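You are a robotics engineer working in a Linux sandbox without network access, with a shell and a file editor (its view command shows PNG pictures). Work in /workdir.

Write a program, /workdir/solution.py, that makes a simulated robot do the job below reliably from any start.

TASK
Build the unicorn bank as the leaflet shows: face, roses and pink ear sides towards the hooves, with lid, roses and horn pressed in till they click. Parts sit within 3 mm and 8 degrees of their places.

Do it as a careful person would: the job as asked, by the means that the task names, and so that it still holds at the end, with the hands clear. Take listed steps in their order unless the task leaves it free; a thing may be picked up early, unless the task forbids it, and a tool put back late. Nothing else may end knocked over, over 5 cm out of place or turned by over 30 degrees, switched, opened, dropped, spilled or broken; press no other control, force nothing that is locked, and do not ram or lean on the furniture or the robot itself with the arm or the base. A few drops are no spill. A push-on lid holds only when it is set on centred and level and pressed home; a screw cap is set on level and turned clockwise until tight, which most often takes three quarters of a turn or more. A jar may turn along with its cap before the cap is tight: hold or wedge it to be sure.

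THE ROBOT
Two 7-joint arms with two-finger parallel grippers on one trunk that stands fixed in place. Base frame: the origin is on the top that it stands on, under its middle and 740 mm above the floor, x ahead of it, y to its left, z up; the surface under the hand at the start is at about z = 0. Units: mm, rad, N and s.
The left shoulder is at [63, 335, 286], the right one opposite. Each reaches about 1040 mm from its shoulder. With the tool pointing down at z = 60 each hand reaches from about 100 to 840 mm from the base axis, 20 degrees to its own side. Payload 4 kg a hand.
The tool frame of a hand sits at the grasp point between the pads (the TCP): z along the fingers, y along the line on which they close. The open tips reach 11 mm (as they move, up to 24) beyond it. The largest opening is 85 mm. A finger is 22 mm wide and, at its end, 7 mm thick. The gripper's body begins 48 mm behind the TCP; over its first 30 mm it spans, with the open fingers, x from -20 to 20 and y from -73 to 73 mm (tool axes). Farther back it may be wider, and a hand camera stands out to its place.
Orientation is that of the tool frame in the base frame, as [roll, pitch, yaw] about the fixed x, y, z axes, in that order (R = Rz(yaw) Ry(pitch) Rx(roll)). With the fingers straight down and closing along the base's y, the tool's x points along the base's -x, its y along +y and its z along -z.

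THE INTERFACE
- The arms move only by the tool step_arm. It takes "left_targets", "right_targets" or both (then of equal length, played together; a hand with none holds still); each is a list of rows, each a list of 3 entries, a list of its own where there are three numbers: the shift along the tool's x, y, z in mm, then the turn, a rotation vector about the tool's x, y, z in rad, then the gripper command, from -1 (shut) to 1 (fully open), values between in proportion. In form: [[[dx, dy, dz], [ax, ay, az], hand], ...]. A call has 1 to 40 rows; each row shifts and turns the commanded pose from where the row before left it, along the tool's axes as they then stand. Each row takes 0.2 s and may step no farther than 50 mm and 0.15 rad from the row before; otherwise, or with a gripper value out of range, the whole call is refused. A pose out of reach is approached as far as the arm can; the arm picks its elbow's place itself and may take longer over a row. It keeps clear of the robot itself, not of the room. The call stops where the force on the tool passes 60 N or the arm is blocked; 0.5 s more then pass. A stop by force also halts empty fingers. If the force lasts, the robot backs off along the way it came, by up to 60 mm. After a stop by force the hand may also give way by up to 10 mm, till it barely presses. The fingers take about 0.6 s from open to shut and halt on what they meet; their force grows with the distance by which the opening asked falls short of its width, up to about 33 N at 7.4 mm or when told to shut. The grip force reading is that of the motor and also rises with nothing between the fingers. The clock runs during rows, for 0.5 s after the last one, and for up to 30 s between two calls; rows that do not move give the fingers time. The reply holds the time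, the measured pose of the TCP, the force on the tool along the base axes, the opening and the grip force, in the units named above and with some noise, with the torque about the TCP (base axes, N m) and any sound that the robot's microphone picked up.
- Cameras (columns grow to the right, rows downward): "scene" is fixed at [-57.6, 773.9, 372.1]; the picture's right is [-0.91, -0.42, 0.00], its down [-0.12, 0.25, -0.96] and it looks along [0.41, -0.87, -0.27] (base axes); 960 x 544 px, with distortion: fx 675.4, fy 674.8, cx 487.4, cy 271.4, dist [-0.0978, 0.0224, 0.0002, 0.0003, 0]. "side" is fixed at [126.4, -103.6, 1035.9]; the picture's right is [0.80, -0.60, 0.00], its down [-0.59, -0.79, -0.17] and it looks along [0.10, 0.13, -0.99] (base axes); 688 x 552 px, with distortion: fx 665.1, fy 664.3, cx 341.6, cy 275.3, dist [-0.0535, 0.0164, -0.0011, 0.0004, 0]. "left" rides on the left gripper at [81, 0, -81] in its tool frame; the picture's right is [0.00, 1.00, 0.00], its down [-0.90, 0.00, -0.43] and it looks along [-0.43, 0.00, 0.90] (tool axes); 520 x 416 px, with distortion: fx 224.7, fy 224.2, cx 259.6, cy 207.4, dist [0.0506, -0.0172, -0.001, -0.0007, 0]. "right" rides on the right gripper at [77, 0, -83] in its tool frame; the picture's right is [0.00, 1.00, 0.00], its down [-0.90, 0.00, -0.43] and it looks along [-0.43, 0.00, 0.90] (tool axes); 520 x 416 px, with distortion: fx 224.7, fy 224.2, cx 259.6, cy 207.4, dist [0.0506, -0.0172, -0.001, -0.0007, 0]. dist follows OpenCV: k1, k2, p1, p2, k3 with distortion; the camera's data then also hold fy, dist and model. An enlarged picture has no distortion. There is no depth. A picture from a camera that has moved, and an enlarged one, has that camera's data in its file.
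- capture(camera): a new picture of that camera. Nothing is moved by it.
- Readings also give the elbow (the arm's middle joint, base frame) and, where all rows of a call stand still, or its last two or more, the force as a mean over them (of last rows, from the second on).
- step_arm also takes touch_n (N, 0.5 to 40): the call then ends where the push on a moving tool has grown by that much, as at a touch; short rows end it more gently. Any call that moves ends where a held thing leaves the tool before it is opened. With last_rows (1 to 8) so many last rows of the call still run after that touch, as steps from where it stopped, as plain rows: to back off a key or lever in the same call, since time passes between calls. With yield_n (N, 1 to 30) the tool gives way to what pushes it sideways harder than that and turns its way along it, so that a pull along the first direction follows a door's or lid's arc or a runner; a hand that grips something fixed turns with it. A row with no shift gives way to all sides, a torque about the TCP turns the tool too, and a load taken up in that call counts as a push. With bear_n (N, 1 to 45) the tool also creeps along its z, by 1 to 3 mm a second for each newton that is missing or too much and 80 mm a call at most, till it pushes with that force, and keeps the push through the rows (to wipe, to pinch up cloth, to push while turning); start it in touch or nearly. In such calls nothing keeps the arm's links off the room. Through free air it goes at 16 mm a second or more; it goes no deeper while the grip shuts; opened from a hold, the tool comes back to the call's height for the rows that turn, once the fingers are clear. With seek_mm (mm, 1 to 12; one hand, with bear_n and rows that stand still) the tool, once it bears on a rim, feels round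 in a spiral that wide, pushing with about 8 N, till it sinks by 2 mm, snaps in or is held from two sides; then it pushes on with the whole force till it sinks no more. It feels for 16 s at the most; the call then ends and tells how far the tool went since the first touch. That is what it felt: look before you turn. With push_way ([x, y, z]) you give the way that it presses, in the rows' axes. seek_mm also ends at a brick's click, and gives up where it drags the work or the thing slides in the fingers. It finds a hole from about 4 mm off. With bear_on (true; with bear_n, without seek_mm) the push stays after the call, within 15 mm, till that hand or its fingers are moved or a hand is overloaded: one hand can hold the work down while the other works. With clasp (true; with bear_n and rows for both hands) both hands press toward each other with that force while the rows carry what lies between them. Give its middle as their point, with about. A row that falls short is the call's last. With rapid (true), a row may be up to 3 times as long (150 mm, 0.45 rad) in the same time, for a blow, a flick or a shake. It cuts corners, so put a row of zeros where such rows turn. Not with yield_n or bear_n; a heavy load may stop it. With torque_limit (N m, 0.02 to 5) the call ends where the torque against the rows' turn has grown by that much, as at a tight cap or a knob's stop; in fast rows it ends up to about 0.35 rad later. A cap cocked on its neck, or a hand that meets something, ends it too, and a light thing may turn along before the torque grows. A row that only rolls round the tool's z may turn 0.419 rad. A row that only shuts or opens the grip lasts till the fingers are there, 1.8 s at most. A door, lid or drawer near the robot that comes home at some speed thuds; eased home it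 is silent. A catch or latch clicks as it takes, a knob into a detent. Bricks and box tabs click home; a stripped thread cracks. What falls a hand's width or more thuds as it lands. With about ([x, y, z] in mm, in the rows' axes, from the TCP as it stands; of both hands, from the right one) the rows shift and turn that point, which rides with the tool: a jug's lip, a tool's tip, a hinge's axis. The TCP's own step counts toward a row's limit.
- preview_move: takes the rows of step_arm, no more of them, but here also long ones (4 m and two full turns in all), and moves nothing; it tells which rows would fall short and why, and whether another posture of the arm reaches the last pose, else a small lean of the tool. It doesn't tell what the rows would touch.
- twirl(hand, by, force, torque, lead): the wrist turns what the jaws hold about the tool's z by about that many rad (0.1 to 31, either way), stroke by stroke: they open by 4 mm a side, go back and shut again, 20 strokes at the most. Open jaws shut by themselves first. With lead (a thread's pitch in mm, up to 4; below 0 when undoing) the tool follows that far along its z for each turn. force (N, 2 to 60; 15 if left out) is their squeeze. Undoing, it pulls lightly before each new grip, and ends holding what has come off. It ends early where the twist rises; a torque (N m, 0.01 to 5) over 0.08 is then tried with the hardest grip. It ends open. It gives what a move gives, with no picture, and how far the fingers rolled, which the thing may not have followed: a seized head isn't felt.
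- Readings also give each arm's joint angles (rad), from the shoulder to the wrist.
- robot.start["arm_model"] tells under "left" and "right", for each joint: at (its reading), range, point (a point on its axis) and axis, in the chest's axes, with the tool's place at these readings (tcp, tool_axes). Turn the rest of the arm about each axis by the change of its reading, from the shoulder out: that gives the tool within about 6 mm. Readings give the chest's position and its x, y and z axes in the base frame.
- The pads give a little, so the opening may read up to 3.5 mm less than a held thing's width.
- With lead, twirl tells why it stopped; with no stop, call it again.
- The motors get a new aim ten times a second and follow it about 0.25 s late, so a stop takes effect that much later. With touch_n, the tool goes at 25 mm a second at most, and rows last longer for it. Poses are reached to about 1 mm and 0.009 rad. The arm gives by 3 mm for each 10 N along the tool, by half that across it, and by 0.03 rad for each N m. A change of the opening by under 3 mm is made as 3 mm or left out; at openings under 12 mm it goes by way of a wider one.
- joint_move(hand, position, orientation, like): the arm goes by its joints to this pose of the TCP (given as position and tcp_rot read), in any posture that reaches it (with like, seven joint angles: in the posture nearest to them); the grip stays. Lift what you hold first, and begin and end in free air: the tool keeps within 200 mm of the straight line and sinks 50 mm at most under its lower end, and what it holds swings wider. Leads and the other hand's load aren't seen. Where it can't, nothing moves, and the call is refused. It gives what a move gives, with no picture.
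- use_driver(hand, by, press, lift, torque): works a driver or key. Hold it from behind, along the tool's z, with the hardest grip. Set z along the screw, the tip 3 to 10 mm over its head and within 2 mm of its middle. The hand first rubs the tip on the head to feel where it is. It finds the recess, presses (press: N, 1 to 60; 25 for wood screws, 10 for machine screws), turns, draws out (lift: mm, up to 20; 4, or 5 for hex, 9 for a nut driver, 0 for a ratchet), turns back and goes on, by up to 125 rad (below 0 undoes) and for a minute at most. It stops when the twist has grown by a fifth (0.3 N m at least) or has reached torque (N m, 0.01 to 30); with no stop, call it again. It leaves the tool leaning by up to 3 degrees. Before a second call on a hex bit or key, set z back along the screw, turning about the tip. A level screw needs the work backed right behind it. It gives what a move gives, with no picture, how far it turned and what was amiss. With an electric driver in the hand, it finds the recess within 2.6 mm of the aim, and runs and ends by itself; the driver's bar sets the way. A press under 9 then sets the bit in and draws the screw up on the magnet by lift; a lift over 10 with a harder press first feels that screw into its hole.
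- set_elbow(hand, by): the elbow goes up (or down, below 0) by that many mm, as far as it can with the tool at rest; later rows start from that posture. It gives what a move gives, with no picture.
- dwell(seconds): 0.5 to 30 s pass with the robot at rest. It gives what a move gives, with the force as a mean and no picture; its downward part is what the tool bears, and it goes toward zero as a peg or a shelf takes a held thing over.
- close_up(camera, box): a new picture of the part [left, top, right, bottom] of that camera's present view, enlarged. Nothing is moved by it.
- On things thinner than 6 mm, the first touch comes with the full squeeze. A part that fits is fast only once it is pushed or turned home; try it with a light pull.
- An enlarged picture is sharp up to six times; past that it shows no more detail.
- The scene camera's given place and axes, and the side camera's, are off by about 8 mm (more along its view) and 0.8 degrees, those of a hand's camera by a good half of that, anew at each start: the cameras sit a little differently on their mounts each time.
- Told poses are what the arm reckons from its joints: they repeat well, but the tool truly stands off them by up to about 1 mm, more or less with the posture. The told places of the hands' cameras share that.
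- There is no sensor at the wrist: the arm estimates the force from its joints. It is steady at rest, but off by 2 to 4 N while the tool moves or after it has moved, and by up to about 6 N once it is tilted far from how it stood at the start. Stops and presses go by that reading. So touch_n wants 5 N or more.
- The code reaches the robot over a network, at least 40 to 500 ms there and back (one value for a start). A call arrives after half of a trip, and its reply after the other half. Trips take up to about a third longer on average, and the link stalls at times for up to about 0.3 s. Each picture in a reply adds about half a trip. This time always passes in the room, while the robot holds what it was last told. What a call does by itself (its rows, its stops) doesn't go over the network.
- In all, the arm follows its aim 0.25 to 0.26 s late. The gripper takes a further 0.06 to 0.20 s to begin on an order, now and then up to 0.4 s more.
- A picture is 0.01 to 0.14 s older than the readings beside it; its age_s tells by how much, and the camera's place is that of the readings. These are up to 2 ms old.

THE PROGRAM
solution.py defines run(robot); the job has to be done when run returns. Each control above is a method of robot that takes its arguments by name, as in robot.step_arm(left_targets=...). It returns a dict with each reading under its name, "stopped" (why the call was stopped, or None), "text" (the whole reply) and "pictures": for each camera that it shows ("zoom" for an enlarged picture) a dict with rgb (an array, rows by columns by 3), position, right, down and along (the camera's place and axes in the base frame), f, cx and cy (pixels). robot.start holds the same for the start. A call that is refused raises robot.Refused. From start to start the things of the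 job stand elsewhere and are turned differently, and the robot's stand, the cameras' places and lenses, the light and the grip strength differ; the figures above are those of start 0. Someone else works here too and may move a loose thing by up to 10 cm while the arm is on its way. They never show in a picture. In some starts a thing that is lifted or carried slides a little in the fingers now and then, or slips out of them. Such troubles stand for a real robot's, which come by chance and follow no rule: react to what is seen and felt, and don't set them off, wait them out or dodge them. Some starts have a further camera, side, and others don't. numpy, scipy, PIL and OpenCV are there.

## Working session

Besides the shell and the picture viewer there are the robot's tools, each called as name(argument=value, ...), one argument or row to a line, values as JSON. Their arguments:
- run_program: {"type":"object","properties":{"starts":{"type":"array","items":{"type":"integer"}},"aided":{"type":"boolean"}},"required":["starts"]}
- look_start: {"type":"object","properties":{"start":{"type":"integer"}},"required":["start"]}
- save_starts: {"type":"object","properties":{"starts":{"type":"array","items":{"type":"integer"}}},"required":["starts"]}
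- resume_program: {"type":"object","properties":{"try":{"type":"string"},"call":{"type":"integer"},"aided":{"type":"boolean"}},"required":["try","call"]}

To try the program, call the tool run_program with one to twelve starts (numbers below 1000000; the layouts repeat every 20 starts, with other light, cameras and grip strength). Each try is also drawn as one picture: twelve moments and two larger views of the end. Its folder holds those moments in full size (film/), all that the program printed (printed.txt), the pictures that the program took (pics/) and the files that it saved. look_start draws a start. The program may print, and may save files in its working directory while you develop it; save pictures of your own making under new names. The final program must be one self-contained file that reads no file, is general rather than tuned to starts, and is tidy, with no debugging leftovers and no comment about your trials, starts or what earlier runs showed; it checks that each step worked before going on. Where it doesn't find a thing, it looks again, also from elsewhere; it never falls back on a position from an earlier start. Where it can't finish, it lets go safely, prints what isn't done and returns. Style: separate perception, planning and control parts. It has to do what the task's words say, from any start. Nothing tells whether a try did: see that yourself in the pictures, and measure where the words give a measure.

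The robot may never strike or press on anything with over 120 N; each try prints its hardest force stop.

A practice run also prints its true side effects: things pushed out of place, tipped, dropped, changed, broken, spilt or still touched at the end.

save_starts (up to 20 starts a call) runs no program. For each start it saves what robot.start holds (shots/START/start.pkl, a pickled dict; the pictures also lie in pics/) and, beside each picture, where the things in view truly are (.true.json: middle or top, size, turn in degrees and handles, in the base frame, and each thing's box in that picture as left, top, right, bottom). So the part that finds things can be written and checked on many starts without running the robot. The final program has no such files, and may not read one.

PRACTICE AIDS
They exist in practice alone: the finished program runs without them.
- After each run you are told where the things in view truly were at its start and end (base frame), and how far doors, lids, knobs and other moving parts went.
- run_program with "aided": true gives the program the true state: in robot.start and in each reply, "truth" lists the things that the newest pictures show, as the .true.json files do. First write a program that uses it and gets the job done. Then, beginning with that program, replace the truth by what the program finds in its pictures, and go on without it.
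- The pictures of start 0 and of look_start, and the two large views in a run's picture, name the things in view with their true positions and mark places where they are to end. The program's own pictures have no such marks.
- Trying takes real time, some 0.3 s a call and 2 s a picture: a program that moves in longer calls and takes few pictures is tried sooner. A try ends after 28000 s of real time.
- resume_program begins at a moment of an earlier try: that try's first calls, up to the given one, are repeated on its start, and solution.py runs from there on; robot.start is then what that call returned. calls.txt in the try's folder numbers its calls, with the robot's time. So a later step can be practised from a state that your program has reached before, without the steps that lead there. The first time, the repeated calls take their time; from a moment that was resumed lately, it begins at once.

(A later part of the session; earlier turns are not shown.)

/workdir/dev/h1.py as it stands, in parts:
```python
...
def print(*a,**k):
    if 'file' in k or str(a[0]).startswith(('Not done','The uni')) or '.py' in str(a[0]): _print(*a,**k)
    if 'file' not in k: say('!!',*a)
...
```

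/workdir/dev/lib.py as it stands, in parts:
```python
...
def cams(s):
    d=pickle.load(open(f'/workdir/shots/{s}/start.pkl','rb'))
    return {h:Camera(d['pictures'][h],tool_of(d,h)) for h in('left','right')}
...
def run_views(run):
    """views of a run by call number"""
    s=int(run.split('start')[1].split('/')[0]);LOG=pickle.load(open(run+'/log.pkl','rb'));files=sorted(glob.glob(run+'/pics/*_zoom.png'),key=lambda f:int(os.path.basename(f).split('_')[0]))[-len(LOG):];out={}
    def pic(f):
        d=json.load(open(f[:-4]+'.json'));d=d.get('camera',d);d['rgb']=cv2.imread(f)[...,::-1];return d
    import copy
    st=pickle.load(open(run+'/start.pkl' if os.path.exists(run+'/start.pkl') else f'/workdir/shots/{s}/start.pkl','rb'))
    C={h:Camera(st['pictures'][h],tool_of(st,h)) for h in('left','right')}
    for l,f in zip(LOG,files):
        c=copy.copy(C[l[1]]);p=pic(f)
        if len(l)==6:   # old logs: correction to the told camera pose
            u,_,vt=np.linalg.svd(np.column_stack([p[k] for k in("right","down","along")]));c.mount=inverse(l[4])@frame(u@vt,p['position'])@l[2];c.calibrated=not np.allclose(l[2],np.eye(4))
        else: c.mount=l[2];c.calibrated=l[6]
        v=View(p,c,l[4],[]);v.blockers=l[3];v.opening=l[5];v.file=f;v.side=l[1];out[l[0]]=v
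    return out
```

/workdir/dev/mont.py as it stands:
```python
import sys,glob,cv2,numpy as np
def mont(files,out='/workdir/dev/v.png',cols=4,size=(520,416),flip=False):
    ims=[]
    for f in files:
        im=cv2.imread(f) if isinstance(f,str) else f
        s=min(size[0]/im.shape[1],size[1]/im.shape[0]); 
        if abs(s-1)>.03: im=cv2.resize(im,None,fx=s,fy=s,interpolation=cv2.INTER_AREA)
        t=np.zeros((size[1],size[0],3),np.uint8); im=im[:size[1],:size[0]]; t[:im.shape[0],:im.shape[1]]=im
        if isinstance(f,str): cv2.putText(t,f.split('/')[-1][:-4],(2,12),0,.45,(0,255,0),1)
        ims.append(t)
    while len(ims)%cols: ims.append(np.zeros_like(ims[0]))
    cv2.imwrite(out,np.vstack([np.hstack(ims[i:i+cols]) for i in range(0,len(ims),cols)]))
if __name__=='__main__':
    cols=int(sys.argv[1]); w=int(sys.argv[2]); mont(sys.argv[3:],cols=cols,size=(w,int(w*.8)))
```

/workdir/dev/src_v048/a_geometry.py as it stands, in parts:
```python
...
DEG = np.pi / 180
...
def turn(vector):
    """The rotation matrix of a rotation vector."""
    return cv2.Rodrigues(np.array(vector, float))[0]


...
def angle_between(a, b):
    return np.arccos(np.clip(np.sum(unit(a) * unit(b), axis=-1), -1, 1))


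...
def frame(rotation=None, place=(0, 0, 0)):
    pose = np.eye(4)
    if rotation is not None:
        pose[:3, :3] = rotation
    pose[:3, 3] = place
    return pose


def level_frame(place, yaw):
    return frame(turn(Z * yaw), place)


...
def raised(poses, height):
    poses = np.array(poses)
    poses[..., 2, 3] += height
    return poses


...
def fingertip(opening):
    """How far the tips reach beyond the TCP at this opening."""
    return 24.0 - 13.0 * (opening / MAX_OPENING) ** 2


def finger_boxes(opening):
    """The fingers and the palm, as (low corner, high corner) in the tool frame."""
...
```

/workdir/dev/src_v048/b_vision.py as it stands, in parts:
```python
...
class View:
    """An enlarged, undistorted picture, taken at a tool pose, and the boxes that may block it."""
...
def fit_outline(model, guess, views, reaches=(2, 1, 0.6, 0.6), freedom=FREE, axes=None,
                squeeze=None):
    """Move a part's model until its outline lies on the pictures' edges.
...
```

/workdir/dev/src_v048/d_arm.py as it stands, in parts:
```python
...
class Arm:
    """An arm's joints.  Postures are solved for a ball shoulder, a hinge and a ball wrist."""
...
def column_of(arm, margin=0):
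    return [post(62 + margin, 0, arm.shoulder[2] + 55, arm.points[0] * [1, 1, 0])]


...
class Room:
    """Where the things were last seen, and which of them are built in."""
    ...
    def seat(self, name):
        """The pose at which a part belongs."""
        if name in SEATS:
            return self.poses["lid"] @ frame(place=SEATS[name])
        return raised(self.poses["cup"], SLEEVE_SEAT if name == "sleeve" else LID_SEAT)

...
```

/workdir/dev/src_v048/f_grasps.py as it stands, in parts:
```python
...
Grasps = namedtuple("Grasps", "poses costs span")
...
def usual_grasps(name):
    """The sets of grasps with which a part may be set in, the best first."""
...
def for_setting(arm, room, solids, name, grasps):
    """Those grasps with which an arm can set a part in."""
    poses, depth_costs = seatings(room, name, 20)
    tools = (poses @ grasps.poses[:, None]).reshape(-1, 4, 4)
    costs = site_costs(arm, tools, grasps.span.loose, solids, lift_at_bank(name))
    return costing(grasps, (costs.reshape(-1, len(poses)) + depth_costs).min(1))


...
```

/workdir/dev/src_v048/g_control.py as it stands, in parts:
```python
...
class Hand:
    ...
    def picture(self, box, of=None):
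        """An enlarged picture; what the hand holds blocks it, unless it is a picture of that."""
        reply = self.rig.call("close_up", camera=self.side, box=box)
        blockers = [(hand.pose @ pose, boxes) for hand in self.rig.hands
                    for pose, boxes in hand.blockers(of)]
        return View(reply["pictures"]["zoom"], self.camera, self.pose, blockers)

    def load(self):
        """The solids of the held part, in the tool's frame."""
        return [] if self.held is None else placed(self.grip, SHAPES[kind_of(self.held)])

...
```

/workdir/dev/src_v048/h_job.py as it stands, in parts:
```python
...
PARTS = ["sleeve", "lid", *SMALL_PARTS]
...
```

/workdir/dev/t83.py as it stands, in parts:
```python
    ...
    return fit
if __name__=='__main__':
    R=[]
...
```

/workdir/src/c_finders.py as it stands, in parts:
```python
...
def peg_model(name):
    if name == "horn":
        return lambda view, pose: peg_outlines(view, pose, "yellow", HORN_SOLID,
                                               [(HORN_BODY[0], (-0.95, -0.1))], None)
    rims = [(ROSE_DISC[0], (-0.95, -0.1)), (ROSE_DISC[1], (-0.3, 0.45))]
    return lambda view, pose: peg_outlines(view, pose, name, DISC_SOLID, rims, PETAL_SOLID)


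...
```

View /workdir/runs/049_start125/film.png

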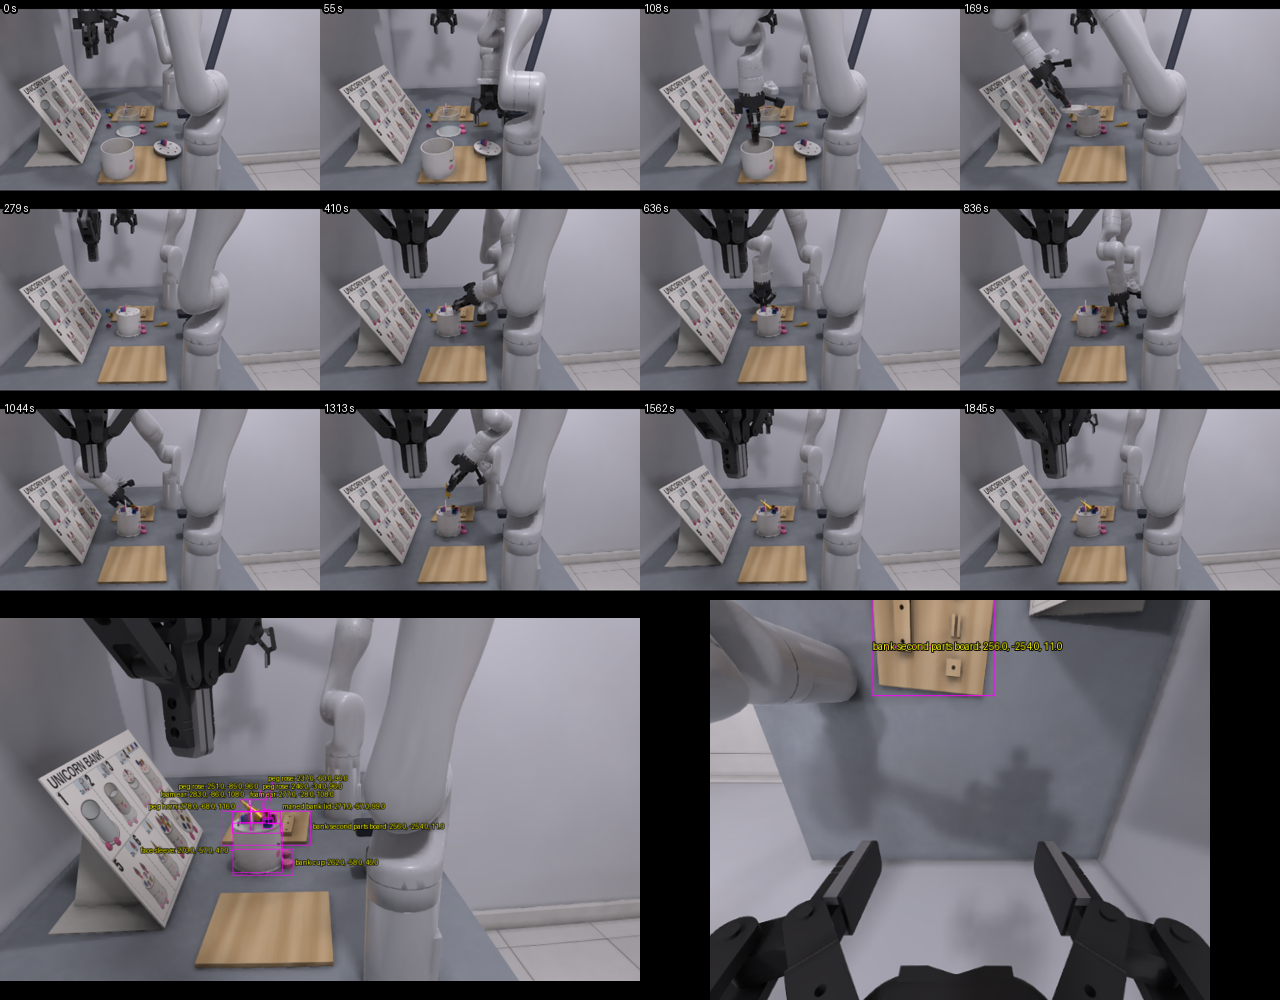

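View /workdir/runs/049_start128/film.png

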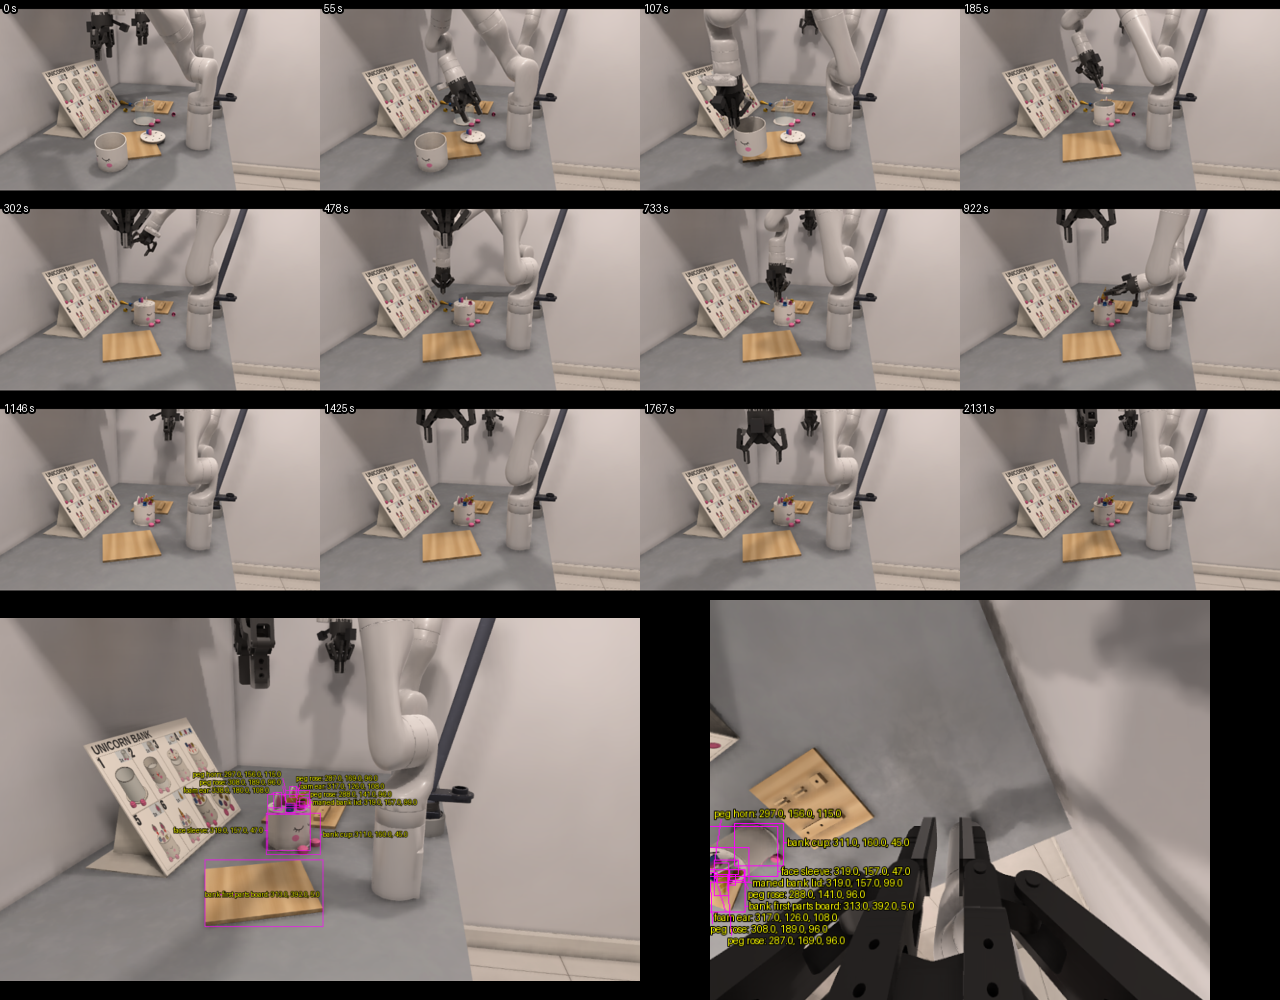

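```bash
cd /workdir && cat > dev/pu.py <<'EOF'
"""pu.py cols width run:from:to[:step]  (pictures of an unlogged run, by call number)"""
from lib import *
def pics(r):
    run='/workdir/runs/'+r
    calls=[l.split() for l in open(run+'/calls.txt') if l.split() and l.split()[0].isdigit()]
    cu=[(int(c[0]),float(c[1])) for c in calls if c[3]=='close_up']
    F=sorted(glob.glob(run+'/pics/*_zoom.png'),key=lambda f:int(os.path.basename(f).split('_')[0]))
    assert len(F)==len(cu),(len(F),len(cu))
    return [(n,t,f) for (n,t),f in zip(cu,F)]
if __name__=='__main__':
    cols,w=int(sys.argv[1]),int(sys.argv[2]);ims=[]
    for a in sys.argv[3:]:
        r,lo,hi,*st=a.split(':')
        for n,t,f in [p for p in pics(r) if int(lo)<=p[0]<=int(hi)][::int(st[0]) if st else 1]:
            im=cv2.imread(f);cv2.putText(im,f'{r[-3:]}:{n} {t:.0f}s',(4,30),0,1.1,(0,255,0),2);ims.append(im)
    mont(ims,cols=cols,size=(w,int(w*.8)));print(len(ims))
EOF
awk '$1>=330 && $1<=420{printf "%s:%s:%s ", $1,int($2),substr($4,1,2)}' runs/049_start128/calls.txt; python3 dev/pu.py 4 320 049_start128:355:410
```

```text
330:812:st 331:814:st 332:817:st 333:818:st 334:820:st 335:821:st 336:823:st 337:825:st 338:827:st 339:832:jo 340:832:cl 341:844:jo 342:844:cl 343:854:jo 344:855:cl 345:874:st 346:881:jo 347:885:jo 348:885:cl 349:888:st 350:889:st 351:892:st 352:893:st 353:895:st 354:896:st 355:898:st 356:900:st 357:901:st 358:902:cl 359:911:jo 360:915:jo 361:916:st 362:916:cl 363:918:st 364:918:cl 365:922:st 366:923:st 367:925:st 368:927:jo 369:931:jo 370:932:jo 371:939:jo 372:939:cl 373:940:cl 374:943:jo 375:947:jo 376:948:cl 377:949:cl 378:952:jo 379:953:cl 380:954:cl 381:959:jo 382:960:cl 383:963:jo 384:965:jo 385:972:jo 386:982:jo 387:983:cl 388:983:cl 389:989:jo 390:991:jo 391:1005:jo 392:1005:cl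 393:1006:cl 394:1013:jo 395:1013:cl 396:1014:cl 397:1019:jo 398:1023:jo 399:1030:jo 400:1030:cl 401:1031:cl 402:1037:jo 403:1043:jo 404:1044:cl 405:1044:cl 406:1049:jo 407:1059:jo 408:1059:cl 409:1060:cl 410:1063:jo 411:1073:jo 412:1080:jo 413:1080:cl 414:1081:cl 415:1085:jo 416:1085:cl 417:1086:cl 418:1091:jo 419:1092:cl 420:1095:jo 22
```

View /workdir/dev/v.png

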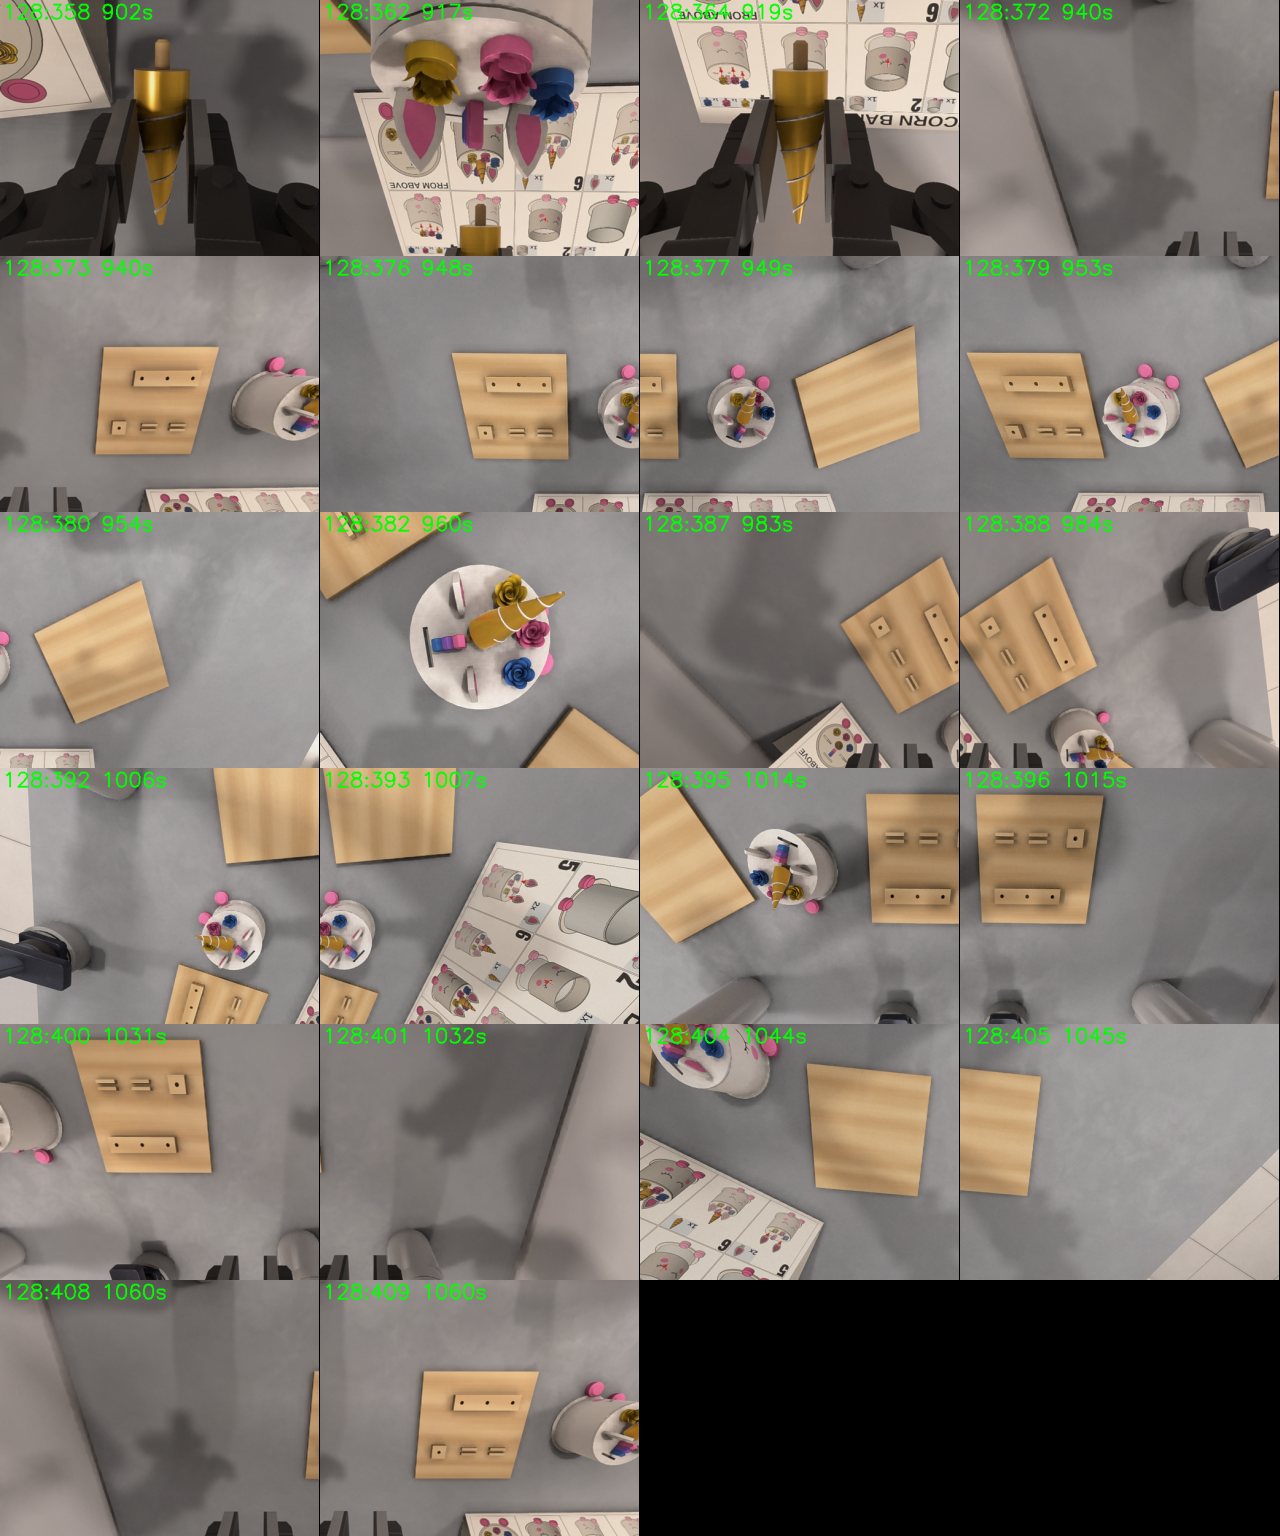

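```bash
cd /workdir && awk '$1>=340 && $1<=590{printf "%s:%s:%s ", $1,int($2),substr($4,1,2)}' runs/049_start125/calls.txt | sed -E 's/ [0-9]+:[0-9]+:st/ s/g; s/ [0-9]+:[0-9]+:jo/ j/g; s/:cl//g'; python3 dev/pu.py 6 213 049_start125:345:580
```

```text
340:717:st s s s s s s s s s s s s s s s s s s s s s s s s s s s s s s s s s j 375:778 j j 378:784 j 380:793 s j 383:831 s s s s s s s j j j j j 396:894 397:894 j j 400:901 401:901 j 403:904 404:904 j j j 408:914 j 410:923 s j 413:946 s s s s s s s s j 423:975 424:975 j j 427:982 428:982 j 430:985 431:985 j j j 435:996 j 437:1005 s j 440:1032 s s s s s s s s s 450:1045 j s s s s s s j 459:1093 j 461:1099 j j 464:1124 s s s s s s s s s 474:1138 j s s s s s s j 483:1178 j 485:1184 j j 488:1204 s s s s s s s 496:1215 j s s s s s s j 505:1255 j 507:1264 j j 510:1286 s s s s s s s s s s 521:1301 j j s 525:1314 s 527:1315 j s 530:1318 s 532:1319 j s 535:1322 s 537:1323 s s s s s s s s s s s s s s s s s s s s s s s s s s s s s s j 569:1406 j 571:1410 572:1410 j j 575:1417 576:1417 j 578:1420 579:1421 j j j 583:1429 j 585:1431 j 587:1437 j j j 48
```

View /workdir/dev/v.png

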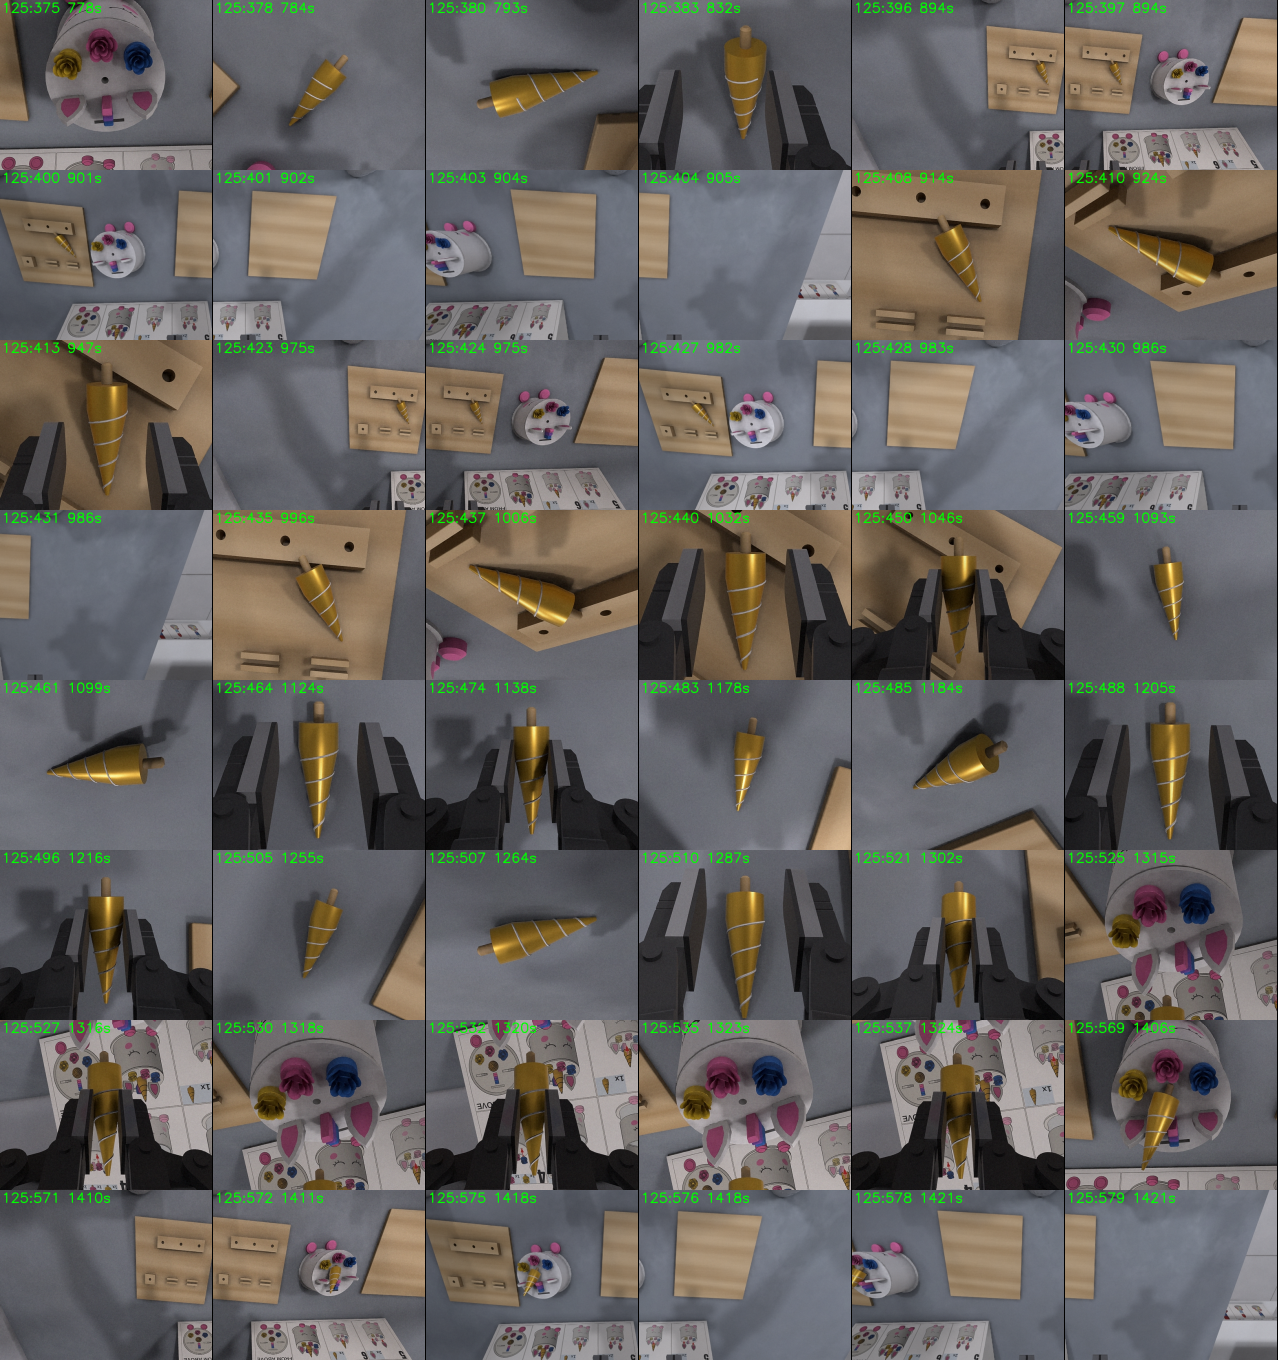

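```bash
cd /workdir && sed -n 259,430p src/f_grasps.py; sed -n 1,40p src/c_finders.py; sed -n '563,570p' runs/049_start125/calls.txt
```

```text
def shifting_grasps(arm, room, solids, name):
    """The grasps with which an arm can take a part to lay it down afresh, or None."""
    pose, kind = room.poses[name], kind_of(name)
    if is_turned(name):
        across = gathered(peg_grasps(kind, range(60, 136, 15), (1, -1)), SPANS[kind])
        across = costing(across, hand_costs(RESTS[kind][0] @ across.poses, 26, [TABLE], HOVER)
                         + (across.poses[:, 2, 0] > 0))
        sets, openings = [all_round(across, name, pose)], (27, 34)
    elif kind == "ear":
        sets = [gathered(ear_grasps(range(-105, 106, 15)), SPANS[kind]),
                *([tipping_grasps()] if pose[2, 1] > 0.5 else []),
                gathered(edge_grasps(range(30, 91, 15), (1, -1)), EDGEWISE)]
        openings = (34,)
    else:
        sets, openings = usual_grasps(name), ()
    sets = itertools.chain(sets, (
        gathered(clearing_grasps(name, pose, wide), Span(wide, wide - 9.5, wide))
        for wide in openings))
    return first_usable(for_taking(arm, solids, pose, grasps) for grasps in sets)


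def free_places(arm, room, name, tried):
    """The best places on bare table for a part, as level poses, and their costs.

    Those near the places that have been tried count for less.
    """
    places = grid(range(170, 451, 35), range(-455, 561, 35), (0,))
    tools = np.vstack([upright_tools(place + 30 * Z, (0, 90, 180, 270)) for place in places])
    reach = posture_costs(arm, tools, SURROUNDINGS, HOVER)[1].reshape(len(places), -1).min(1)
    spare = gaps(as_spheres(places + 8 * Z, EXTENTS[kind_of(name)][1]), room.things([name]), 45)
    costs = ((45 - spare) / 12 + norm(places - room.poses[name][:3, 3]) / 150
             + np.maximum(0, 240 - norm(places)) / 50
             + sum(3 * (norm((places - place)[:, :2]) < 75) for place in tried))
    costs[(spare < 5) | np.isinf(reach)] = np.inf
    best, yaws = (costs + reach).argsort()[:30], np.arange(0, 360, 30) * DEG
    return (np.array([level_frame(place, yaw) for place in places[best] for yaw in yaws]),
            costs[best].repeat(len(yaws)))


def retaking_costs(arm, solids, places, rest, sets):
    """What it costs to take a part that rests so at each place, with the best of some grasps."""
    grasps = first_usable(for_resting(rest, grasps) for grasps in sets)
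    if grasps is None:
        return np.full(len(places), np.inf)
    tools = places @ rest @ grasps.poses[grasps.costs.argmin()]
    return grasps.costs.min() + site_costs(arm, tools, grasps.span.wide, solids, HOVER)


def rebuilding_costs(arms, room, name, places, rest):
    """What it costs to build in a part that rests so at each place; the first arm is preferred."""
    costs = [np.full(len(places), RELAYING)]
    for arm, other, extra in zip(arms, arms[::-1], (0, 2)):
        solids = room.solids([name]) + column_of(other, 15)
        sets = (for_setting(arm, room, solids, name, grasps) for grasps in usual_grasps(name))
        costs.append(extra + retaking_costs(arm, solids, places, rest, sets))
    return np.min(costs, axis=0)


def sequel_costs(arms, room, name, places):
    """For each way of resting in turn: what it costs to go on with a part left so at each place."""
    if name not in EAR_SLOTS:
        return [rebuilding_costs(arms, room, name, places, rest) for rest in RESTS[kind_of(name)]]
    on_its_back = rebuilding_costs(arms, room, name, places, ON_ITS_BACK)
    tipping = retaking_costs(arms[0], room.solids([name]) + column_of(arms[1], 15), places,
                             ON_ITS_FACE, [tipping_grasps()])
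    return [RELAYING + np.minimum(RELAYING, tipping) if rest is ON_ITS_FACE else on_its_back
            for rest in RESTS["ear"]]


def resting_tools(arms, room, name, grip, opening, tried):
    """Tool poses at which to lay a held part down so that it is easily built in, and costs."""
    places, place_costs = free_places(arms[0], room, name, tried)
    tools, costs, pointing = [], [], inverse(grip)[:3, 2]
    spin = level_frame((0, 0, 0), -np.arctan2(pointing[1], pointing[0]) * is_turned(name))
    for rank, (rest, sequel) in enumerate(zip(RESTS[kind_of(name)],
                                              sequel_costs(arms, room, name, places))):
        tool = rest @ spin @ inverse(grip)
        drop = max(0, 1 - apply(tool, finger_points(opening)[:, :3])[:, 2].min())
        tools.append(places @ raised(tool, drop))
        costs.append(place_costs + 2 * rank + 0.3 * drop + lean_costs(tool[None]) + sequel)
    return np.vstack(tools), np.concatenate(costs)


def floor_under(body):
    """The height of what a part lies on, given some points round it."""
    return max((top for top in (BOARD_TOP, LID_SEAT) if top < body[:, 2].min() + 7), default=0)


def sliding_ways(solids, name, pose):
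    """Level shifts that take a small part into the open, the best first.

    A rose or the horn should go the way that it points, so that it neither rolls nor jams.
    """
    body = apply(pose, surface_points(SHAPES[kind_of(name)]))
    floor = floor_under(body)
    around = np.vstack([circle(radius, middle_of(name, pose) * [1, 1, 0] + (floor + rise) * Z, 24)
                        for radius, rise in ((12, 2), (24, 2), (36, 2), (50, 30), (70, 50))])
    body[:, 2] = np.maximum(body[:, 2], floor + 2)
    ways = np.array([heading(angle * DEG) * length
                     for angle, length in grid(range(0, 360, 20), (30, 45))])
    paths = as_spheres(body + ways[:, None, None] * np.linspace(0, 1, 9)[:, None, None])
    depths = np.maximum(0, -gaps(paths, solids, 0)).max(2)
    crowded = (gaps(as_spheres(around + ways[:, None]), solids, 1) < 0).mean(1)
    return ways[np.argsort(0.5 * (depths.max(1) - depths[:, 0]) + 12 * crowded + norm(ways) / 60
                           + 0.5 * is_turned(name) * angle_between(ways, pose[:3, 2]))]


def tools_on(pose, rotations):
    """Tool poses at which shut fingertips are just above an ear."""
    lowest = fingertip(0) * Z - np.sign(rotations[:, 2, :1].round(2)) * PAD_WIDTH / 2 * X
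    return np.array([frame(rotation, apply(pose, height * Z) + 3 * Z - rotation @ tip)
                     for height in (14, 4, 24) for rotation, tip in zip(rotations, lowest)])


def tools_behind(name, pose, rotations, way):
    """Tool poses at which shut fingertips stand just behind a rose or the horn, on its way."""
    body, ahead = apply(pose, surface_points(SHAPES[kind_of(name)])), unit(way)
    middle, tools = body.mean(0), []
    for rotation in rotations:
        tips = (finger_points(0)[:, :3] - fingertip(0) * Z) @ rotation.T
        rise = tips[:, 2].min()
        lead = (tips[tips[:, 2] < rise + 22] @ ahead).max() - ((body - middle) @ ahead).min() + 2
        place = (middle - lead * ahead) * [1, 1, 0] + (floor_under(body) + 4 - rise) * Z
        tools.append(frame(rotation, place - rotation @ (fingertip(0) * Z)))
    return np.array(tools)


def sliding_tools(arm, solids, name, pose):
    """A way to slide a small part, the tool poses from which that can be done, and their costs."""
    rotations = tilted_tools(range(0, 360, 30), (-40, -20, 0, 20, 40))
    for way in sliding_ways(solids, name, pose)[:20]:
        tools = tools_behind(name, pose, rotations, way) if is_turned(name) else \
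            tools_on(pose, rotations)
        stops = [np.array([shifted(tool, shift) for tool in tools])
                 for shift in np.linspace(0 * way, way, 5)]
        costs = (3 * angle_between(tools[:, :3, 2], -Z)
                 + 0.4 * (np.arange(len(tools)) // len(rotations))
                 + np.mean([site_costs(arm, stop, 0, solids, HOVER) for stop in stops], axis=0))
        if np.isfinite(costs).any():
            return way, tools, costs
    raise OutOfReach("there is no way to slide it")


def pressing_tools(room, name):
    """Upright poses at which shut fingertips are just above the spot where a part is pressed."""
    spot = {"lid": (0, -8, 0), "rose": (0, 0, 16), "horn": (0, 0, 59.5)}[kind_of(name)]
    tools = upright_tools(apply(room.poses[name], spot) + Z * (fingertip(0) + 4))
    return tools @ frame(place=Y * PAD_THICKNESS / 2 * (name == "horn"))


def next_peck(tool, name, misses):
    """The level shift at which to try a seat next, when the part has missed it at these.

    A part is least sure to be where it seems in the plane of the pads, and a round one
    tends to sit a little deep between them.
    """
    closing = unit(tool[:3, 1] * [1, 1, 0])
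    steps = grid(np.arange(-7, 7.1, 0.5), np.arange(-4, 4.1, 0.5))
    shifts = steps @ [np.cross(closing, Z), closing]
    likeliest, doubt, play = ((1, 0), (4, 2), 1.3) if is_turned(name) else ((0, 0), (4, 1.6), 1.0)

    def enters(shift):
        return 1 / (1 + (norm(shifts - shift) / play) ** 6)

    belief = (1 + norm((steps - likeliest) / doubt) ** 2) ** -3
    for miss in misses:
        belief *= 1 - 0.95 * enters(miss * [1, 1, 0])
    return max(shifts, key=lambda shift: enters(shift) @ belief)


# ======================================================================================
# Perception: the parts' outlines, and finding each part
# ======================================================================================

Blob = namedtuple("Blob", "pixel place area mask")


def blobs(view, mask, height, least, most):
    """The patches of a mask whose area, seen at that height, lies in a range (mm2)."""
    count, labels, stats, centres = cv2.connectedComponentsWithStats(mask.astype(np.uint8))
    found = []
    for index in range(1, count):
        place = view.at_height(centres[index], height)
        ray = view.rays(centres[index])
        area = stats[index, cv2.CC_STAT_AREA] / view.scale(place) ** 2 / norm(ray)
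        if least <= area <= most:
            found.append(Blob(centres[index], place, area, labels == index))
    return found


def disc_kernel(diameter):
    size = max(3, int(diameter) | 1)
    return cv2.getStructuringElement(cv2.MORPH_ELLIPSE, (size, size))


def unblocked(view, mask, height):
    """The part of a mask through which the view reaches down to that height."""
    mask = mask.astype(np.uint8)
    mask[rows, columns] = view.sees(view.at_height(np.c_[columns, rows], height))
    return mask


def colour_mask(view, colour, gap, height):
    """The pixels of a colour that may belong to a thing at that height; gaps (mm) are closed."""
    scale = view.scale(view.at_height(view.size / 2, height))
    return cv2.morphologyEx(unblocked(view, tint(view.rgb, colour) > 1, height), cv2.MORPH_CLOSE,
                            disc_kernel(min(gap * scale, 41)))


563 1364.9 s step_arm
564 1367.3 s step_arm
565 1369.0 s step_arm
566 1370.3 s step_arm
567 1401.8 s step_arm
568 1406.1 s joint_move
569 1406.3 s close_up
570 1410.2 s joint_move
```

save_starts(
  starts=[125,128],
)

```text
shots/125: start.pkl, pics/000_scene.true.json, pics/000_right.true.json, pics/000_left.true.json, pics/000_side.true.json
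shots/128: start.pkl, pics/000_scene.true.json, pics/000_right.true.json, pics/000_left.true.json, pics/000_side.true.json
```

```bash
cd /workdir/dev && cat > t86.py <<'EOF'
from pu import *
import time
def uview(r,n,opening=20):
    s=int(r.split('start')[1]);f=[p for p in pics(r) if p[0]==n][0][2]
    d=json.load(open(f[:-4]+'.json'));d=d.get('camera',d);d['rgb']=cv2.imread(f)[...,::-1]
    return d
def mkview(r,n,side,opening=20):
    d=uview(r,n);C=cams(int(r.split('start')[1]))[side]
    u,_,vt=np.linalg.svd(np.column_stack([d[k] for k in('right','down','along')]))
    tool=frame(u@vt,d['position'])@inverse(C.mount);C.calibrated=True
    return View(d,C,tool,[(tool,finger_boxes(opening))])
def scene(s,lid,yaw,rack,ryaw,board,byaw,leaf):
    S=pickle.load(open(f'/workdir/shots/{s}/start.pkl','rb'));chest=frame(np.transpose(S["chest axes"]), S["chest position"])
    arms=[Arm(S['arm_model'][k],chest) for k in('left','right')];room=Room()
    room.poses['cup']=level_frame((*lid,0),yaw*DEG);room.poses['rack']=level_frame((*rack,0),ryaw*DEG);room.poses['board']=level_frame((*board,0),byaw*DEG);room.poses['leaflet']=level_frame((*leaf,0),-np.pi/2)
    for k in PARTS[:-1]: room.poses[k]=room.seat(k);room.built.append(k)
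    return room,arms
if __name__=='__main__':
    room,arms=scene(125,(271,-57),-84,(256,-254),-95,(238,182),-93,(425,-29));arm=arms[1]
    solids=room.solids(['horn'])+column_of(arms[0],15)
    G=next(usual_grasps('horn'));F=for_setting(arm,room,solids,'horn',G);print(len(G.costs),len(F.costs))
    for n in (450,474,496,521,527,532,537):
        v=mkview('049_start125',n,'right');best=None
        for g in G.poses[::3]:
            f=fit_outline(peg_model('horn'),v.tool@inverse(g),[v],(3,2,1.5,1,.6))
            if best is None or f.support>best.support: best=f
        g=inverse(best.pose)@v.tool;print(n,round(best.support,2),'tip in horn',(g[:3,3]+g[:3,2]*23).round(1),'slant',round(np.degrees(angle_between(g[:3,2],-Z))),pp(v.tool) if 'pp' in globals() else v.tool[:3,3].round())
    for g,c in sorted(zip(F.poses,F.costs),key=lambda x:x[1])[::max(1,len(F.costs)//40)]:
        out=[]
        for dz,rot in((0,0),(1.5,0),(0,3),(0,-3)):
            gg=raised(g,-dz)@frame(turn(Y*rot*DEG));out.append(np.isfinite(for_setting(arm,room,solids,'horn',Grasps(gg[None],np.zeros(1),G.span)).costs).sum())
        print((g[:3,3]+g[:3,2]*fingertip(19)).round(1),round(np.degrees(angle_between(g[:3,2],-Z))),round(c,1),out)
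EOF
grep -n "leaflet" ../runs/048_start105/trace.txt | head -1 | cut -c1-400; python3 t86.py
```

```text
2:  15 read 6 blue [ 393 -294   11]; board [236 177   0]; cup [270 -58   0] -83; horn [114 -90  14]; leaflet [418 -34   0]; left ear [ 301 -206   21]; lid [124 115  14] -134; pink [ 360 -107   11]; rack [ 257 -257    0] -95; right ear [ 296 -261   21]; sleeve [283 217  84]; yellow [ 365 -226   11]
311 85
450 0.8 tip in horn [-3.   1.7 14.9] slant 60 [ 255.21 -204.57   92.7 ] yaw 27.0 tilt 137.3
474 0.78 tip in horn [-3.3  0.8 14.8] slant 60 [ 451.62 -412.46   81.92] yaw 87.0 tilt 138.3
496 0.78 tip in horn [-2.5  1.8 14.7] slant 60 [ 415.69 -342.26   81.98] yaw 90.1 tilt 139.2
521 0.72 tip in horn [-6.6  2.1 22.2] slant 40 [ 330.2  -419.97   78.35] yaw -0.1 tilt 118.4
527 0.74 tip in horn [-8.1 -2.4 23.5] slant 41 [249.78 -54.22 199.47] yaw -20.4 tilt 142.9
532 0.67 tip in horn [-8.4  0.7 23.5] slant 41 [248.4  -53.15 198.94] yaw -11.6 tilt 140.0
537 0.65 tip in horn [-7.5  3.8 23.5] slant 41 [248.39 -53.23 200.79] yaw -11.0 tilt 143.5
[ 6.5  0.  29. ] 50 4.0 [np.int64(1), np.int64(1), np.int64(1), np.int64(1)]
[ 6.5  0.  29. ] 60 4.2 [np.int64(1), np.int64(1), np.int64(1), np.int64(1)]
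[ 3.5  0.  25. ] 40 4.2 [np.int64(1), np.int64(1), np.int64(1), np.int64(1)]
[ 3.5  0.  21. ] 40 4.3 [np.int64(1), np.int64(1), np.int64(1), np.int64(1)]
[ 6.5  0.  29. ] 40 4.3 [np.int64(1), np.int64(1), np.int64(1), np.int64(1)]
[ 3.5  0.  23. ] 40 4.4 [np.int64(1), np.int64(1), np.int64(1), np.int64(1)]
[ 6.5  0.  27. ] 40 4.4 [np.int64(1), np.int64(1), np.int64(1), np.int64(1)]
[ 2.  0. 19.] 40 4.4 [np.int64(1), np.int64(1), np.int64(1), np.int64(1)]
[ 0.5  0.  23. ] 40 4.5 [np.int64(1), np.int64(1), np.int64(1), np.int64(1)]
[ 3.5  0.  15. ] 50 4.6 [np.int64(1), np.int64(1), np.int64(1), np.int64(0)]
[ 6.5  0.  27. ] 60 4.7 [np.int64(1), np.int64(1), np.int64(1), np.int64(1)]
[ 5.  0. 27.] 40 4.7 [np.int64(1), np.int64(1), np.int64(1), np.int64(1)]
[ 3.5  0.  19. ] 40 4.7 [np.int64(1), np.int64(1), np.int64(1), np.int64(1)]
[ 6.5  0.  23. ] 50 4.8 [np.int64(1), np.int64(1), np.int64(1), np.int64(1)]
[ 3.5  0.  17. ] 50 4.8 [np.int64(1), np.int64(1), np.int64(1), np.int64(0)]
[ 3.5  0.  27. ] 40 4.8 [np.int64(1), np.int64(1), np.int64(1), np.int64(1)]
[ 0.5  0.  19. ] 40 4.8 [np.int64(1), np.int64(1), np.int64(1), np.int64(1)]
[ 5.  0. 29.] 60 4.9 [np.int64(1), np.int64(1), np.int64(1), np.int64(1)]
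[ 5.  0. 23.] 40 5.0 [np.int64(1), np.int64(1), np.int64(1), np.int64(1)]
[ 5.  0. 27.] 60 5.0 [np.int64(1), np.int64(1), np.int64(1), np.int64(1)]
[ 5.  0. 19.] 40 5.0 [np.int64(1), np.int64(1), np.int64(1), np.int64(1)]
[ 3.5  0.  17. ] 40 5.0 [np.int64(1), np.int64(1), np.int64(1), np.int64(1)]
[ 0.5  0.  25. ] 40 5.0 [np.int64(1), np.int64(1), np.int64(1), np.int64(1)]
[ 6.5  0.  19. ] 40 5.1 [np.int64(1), np.int64(1), np.int64(0), np.int64(1)]
[ 2.  0. 25.] 50 5.2 [np.int64(1), np.int64(1), np.int64(1), np.int64(1)]
[ 6.5  0.  25. ] 60 5.3 [np.int64(1), np.int64(0), np.int64(1), np.int64(1)]
[ 3.5  0.  15. ] 40 5.3 [np.int64(1), np.int64(1), np.int64(1), np.int64(0)]
[ 6.5  0.  21. ] 40 5.3 [np.int64(1), np.int64(1), np.int64(0), np.int64(1)]
[ 3.5  0.  23. ] 50 5.3 [np.int64(1), np.int64(1), np.int64(1), np.int64(1)]
[ 6.5  0.  27. ] 70 5.5 [np.int64(1), np.int64(0), np.int64(1), np.int64(1)]
[ 0.5  0.  15. ] 40 5.5 [np.int64(1), np.int64(1), np.int64(0), np.int64(1)]
[ 5.  0. 25.] 60 5.6 [np.int64(1), np.int64(0), np.int64(1), np.int64(1)]
[ 2.  0. 13.] 40 5.6 [np.int64(1), np.int64(0), np.int64(0), np.int64(1)]
[ 6.5  0.  21. ] 50 5.7 [np.int64(1), np.int64(0), np.int64(1), np.int64(0)]
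[ 0.5  0.  13. ] 40 5.8 [np.int64(1), np.int64(0), np.int64(0), np.int64(1)]
[-2.5  0.  19. ] 40 5.9 [np.int64(1), np.int64(1), np.int64(1), np.int64(1)]
[ 3.5  0.  29. ] 70 6.1 [np.int64(1), np.int64(1), np.int64(1), np.int64(1)]
[-2.5  0.  17. ] 40 6.3 [np.int64(1), np.int64(0), np.int64(1), np.int64(1)]
[-1.  0. 15.] 50 6.4 [np.int64(1), np.int64(1), np.int64(1), np.int64(0)]
[ 0.5  0.  23. ] 50 6.5 [np.int64(1), np.int64(0), np.int64(0), np.int64(1)]
[-1.  0. 17.] 50 6.6 [np.int64(1), np.int64(1), np.int64(1), np.int64(0)]
[-1.  0. 19.] 50 6.8 [np.int64(1), np.int64(1), np.int64(1), np.int64(0)]
[-1.  0. 21.] 50 7.0 [np.int64(1), np.int64(1), np.int64(1), np.int64(0)]
```

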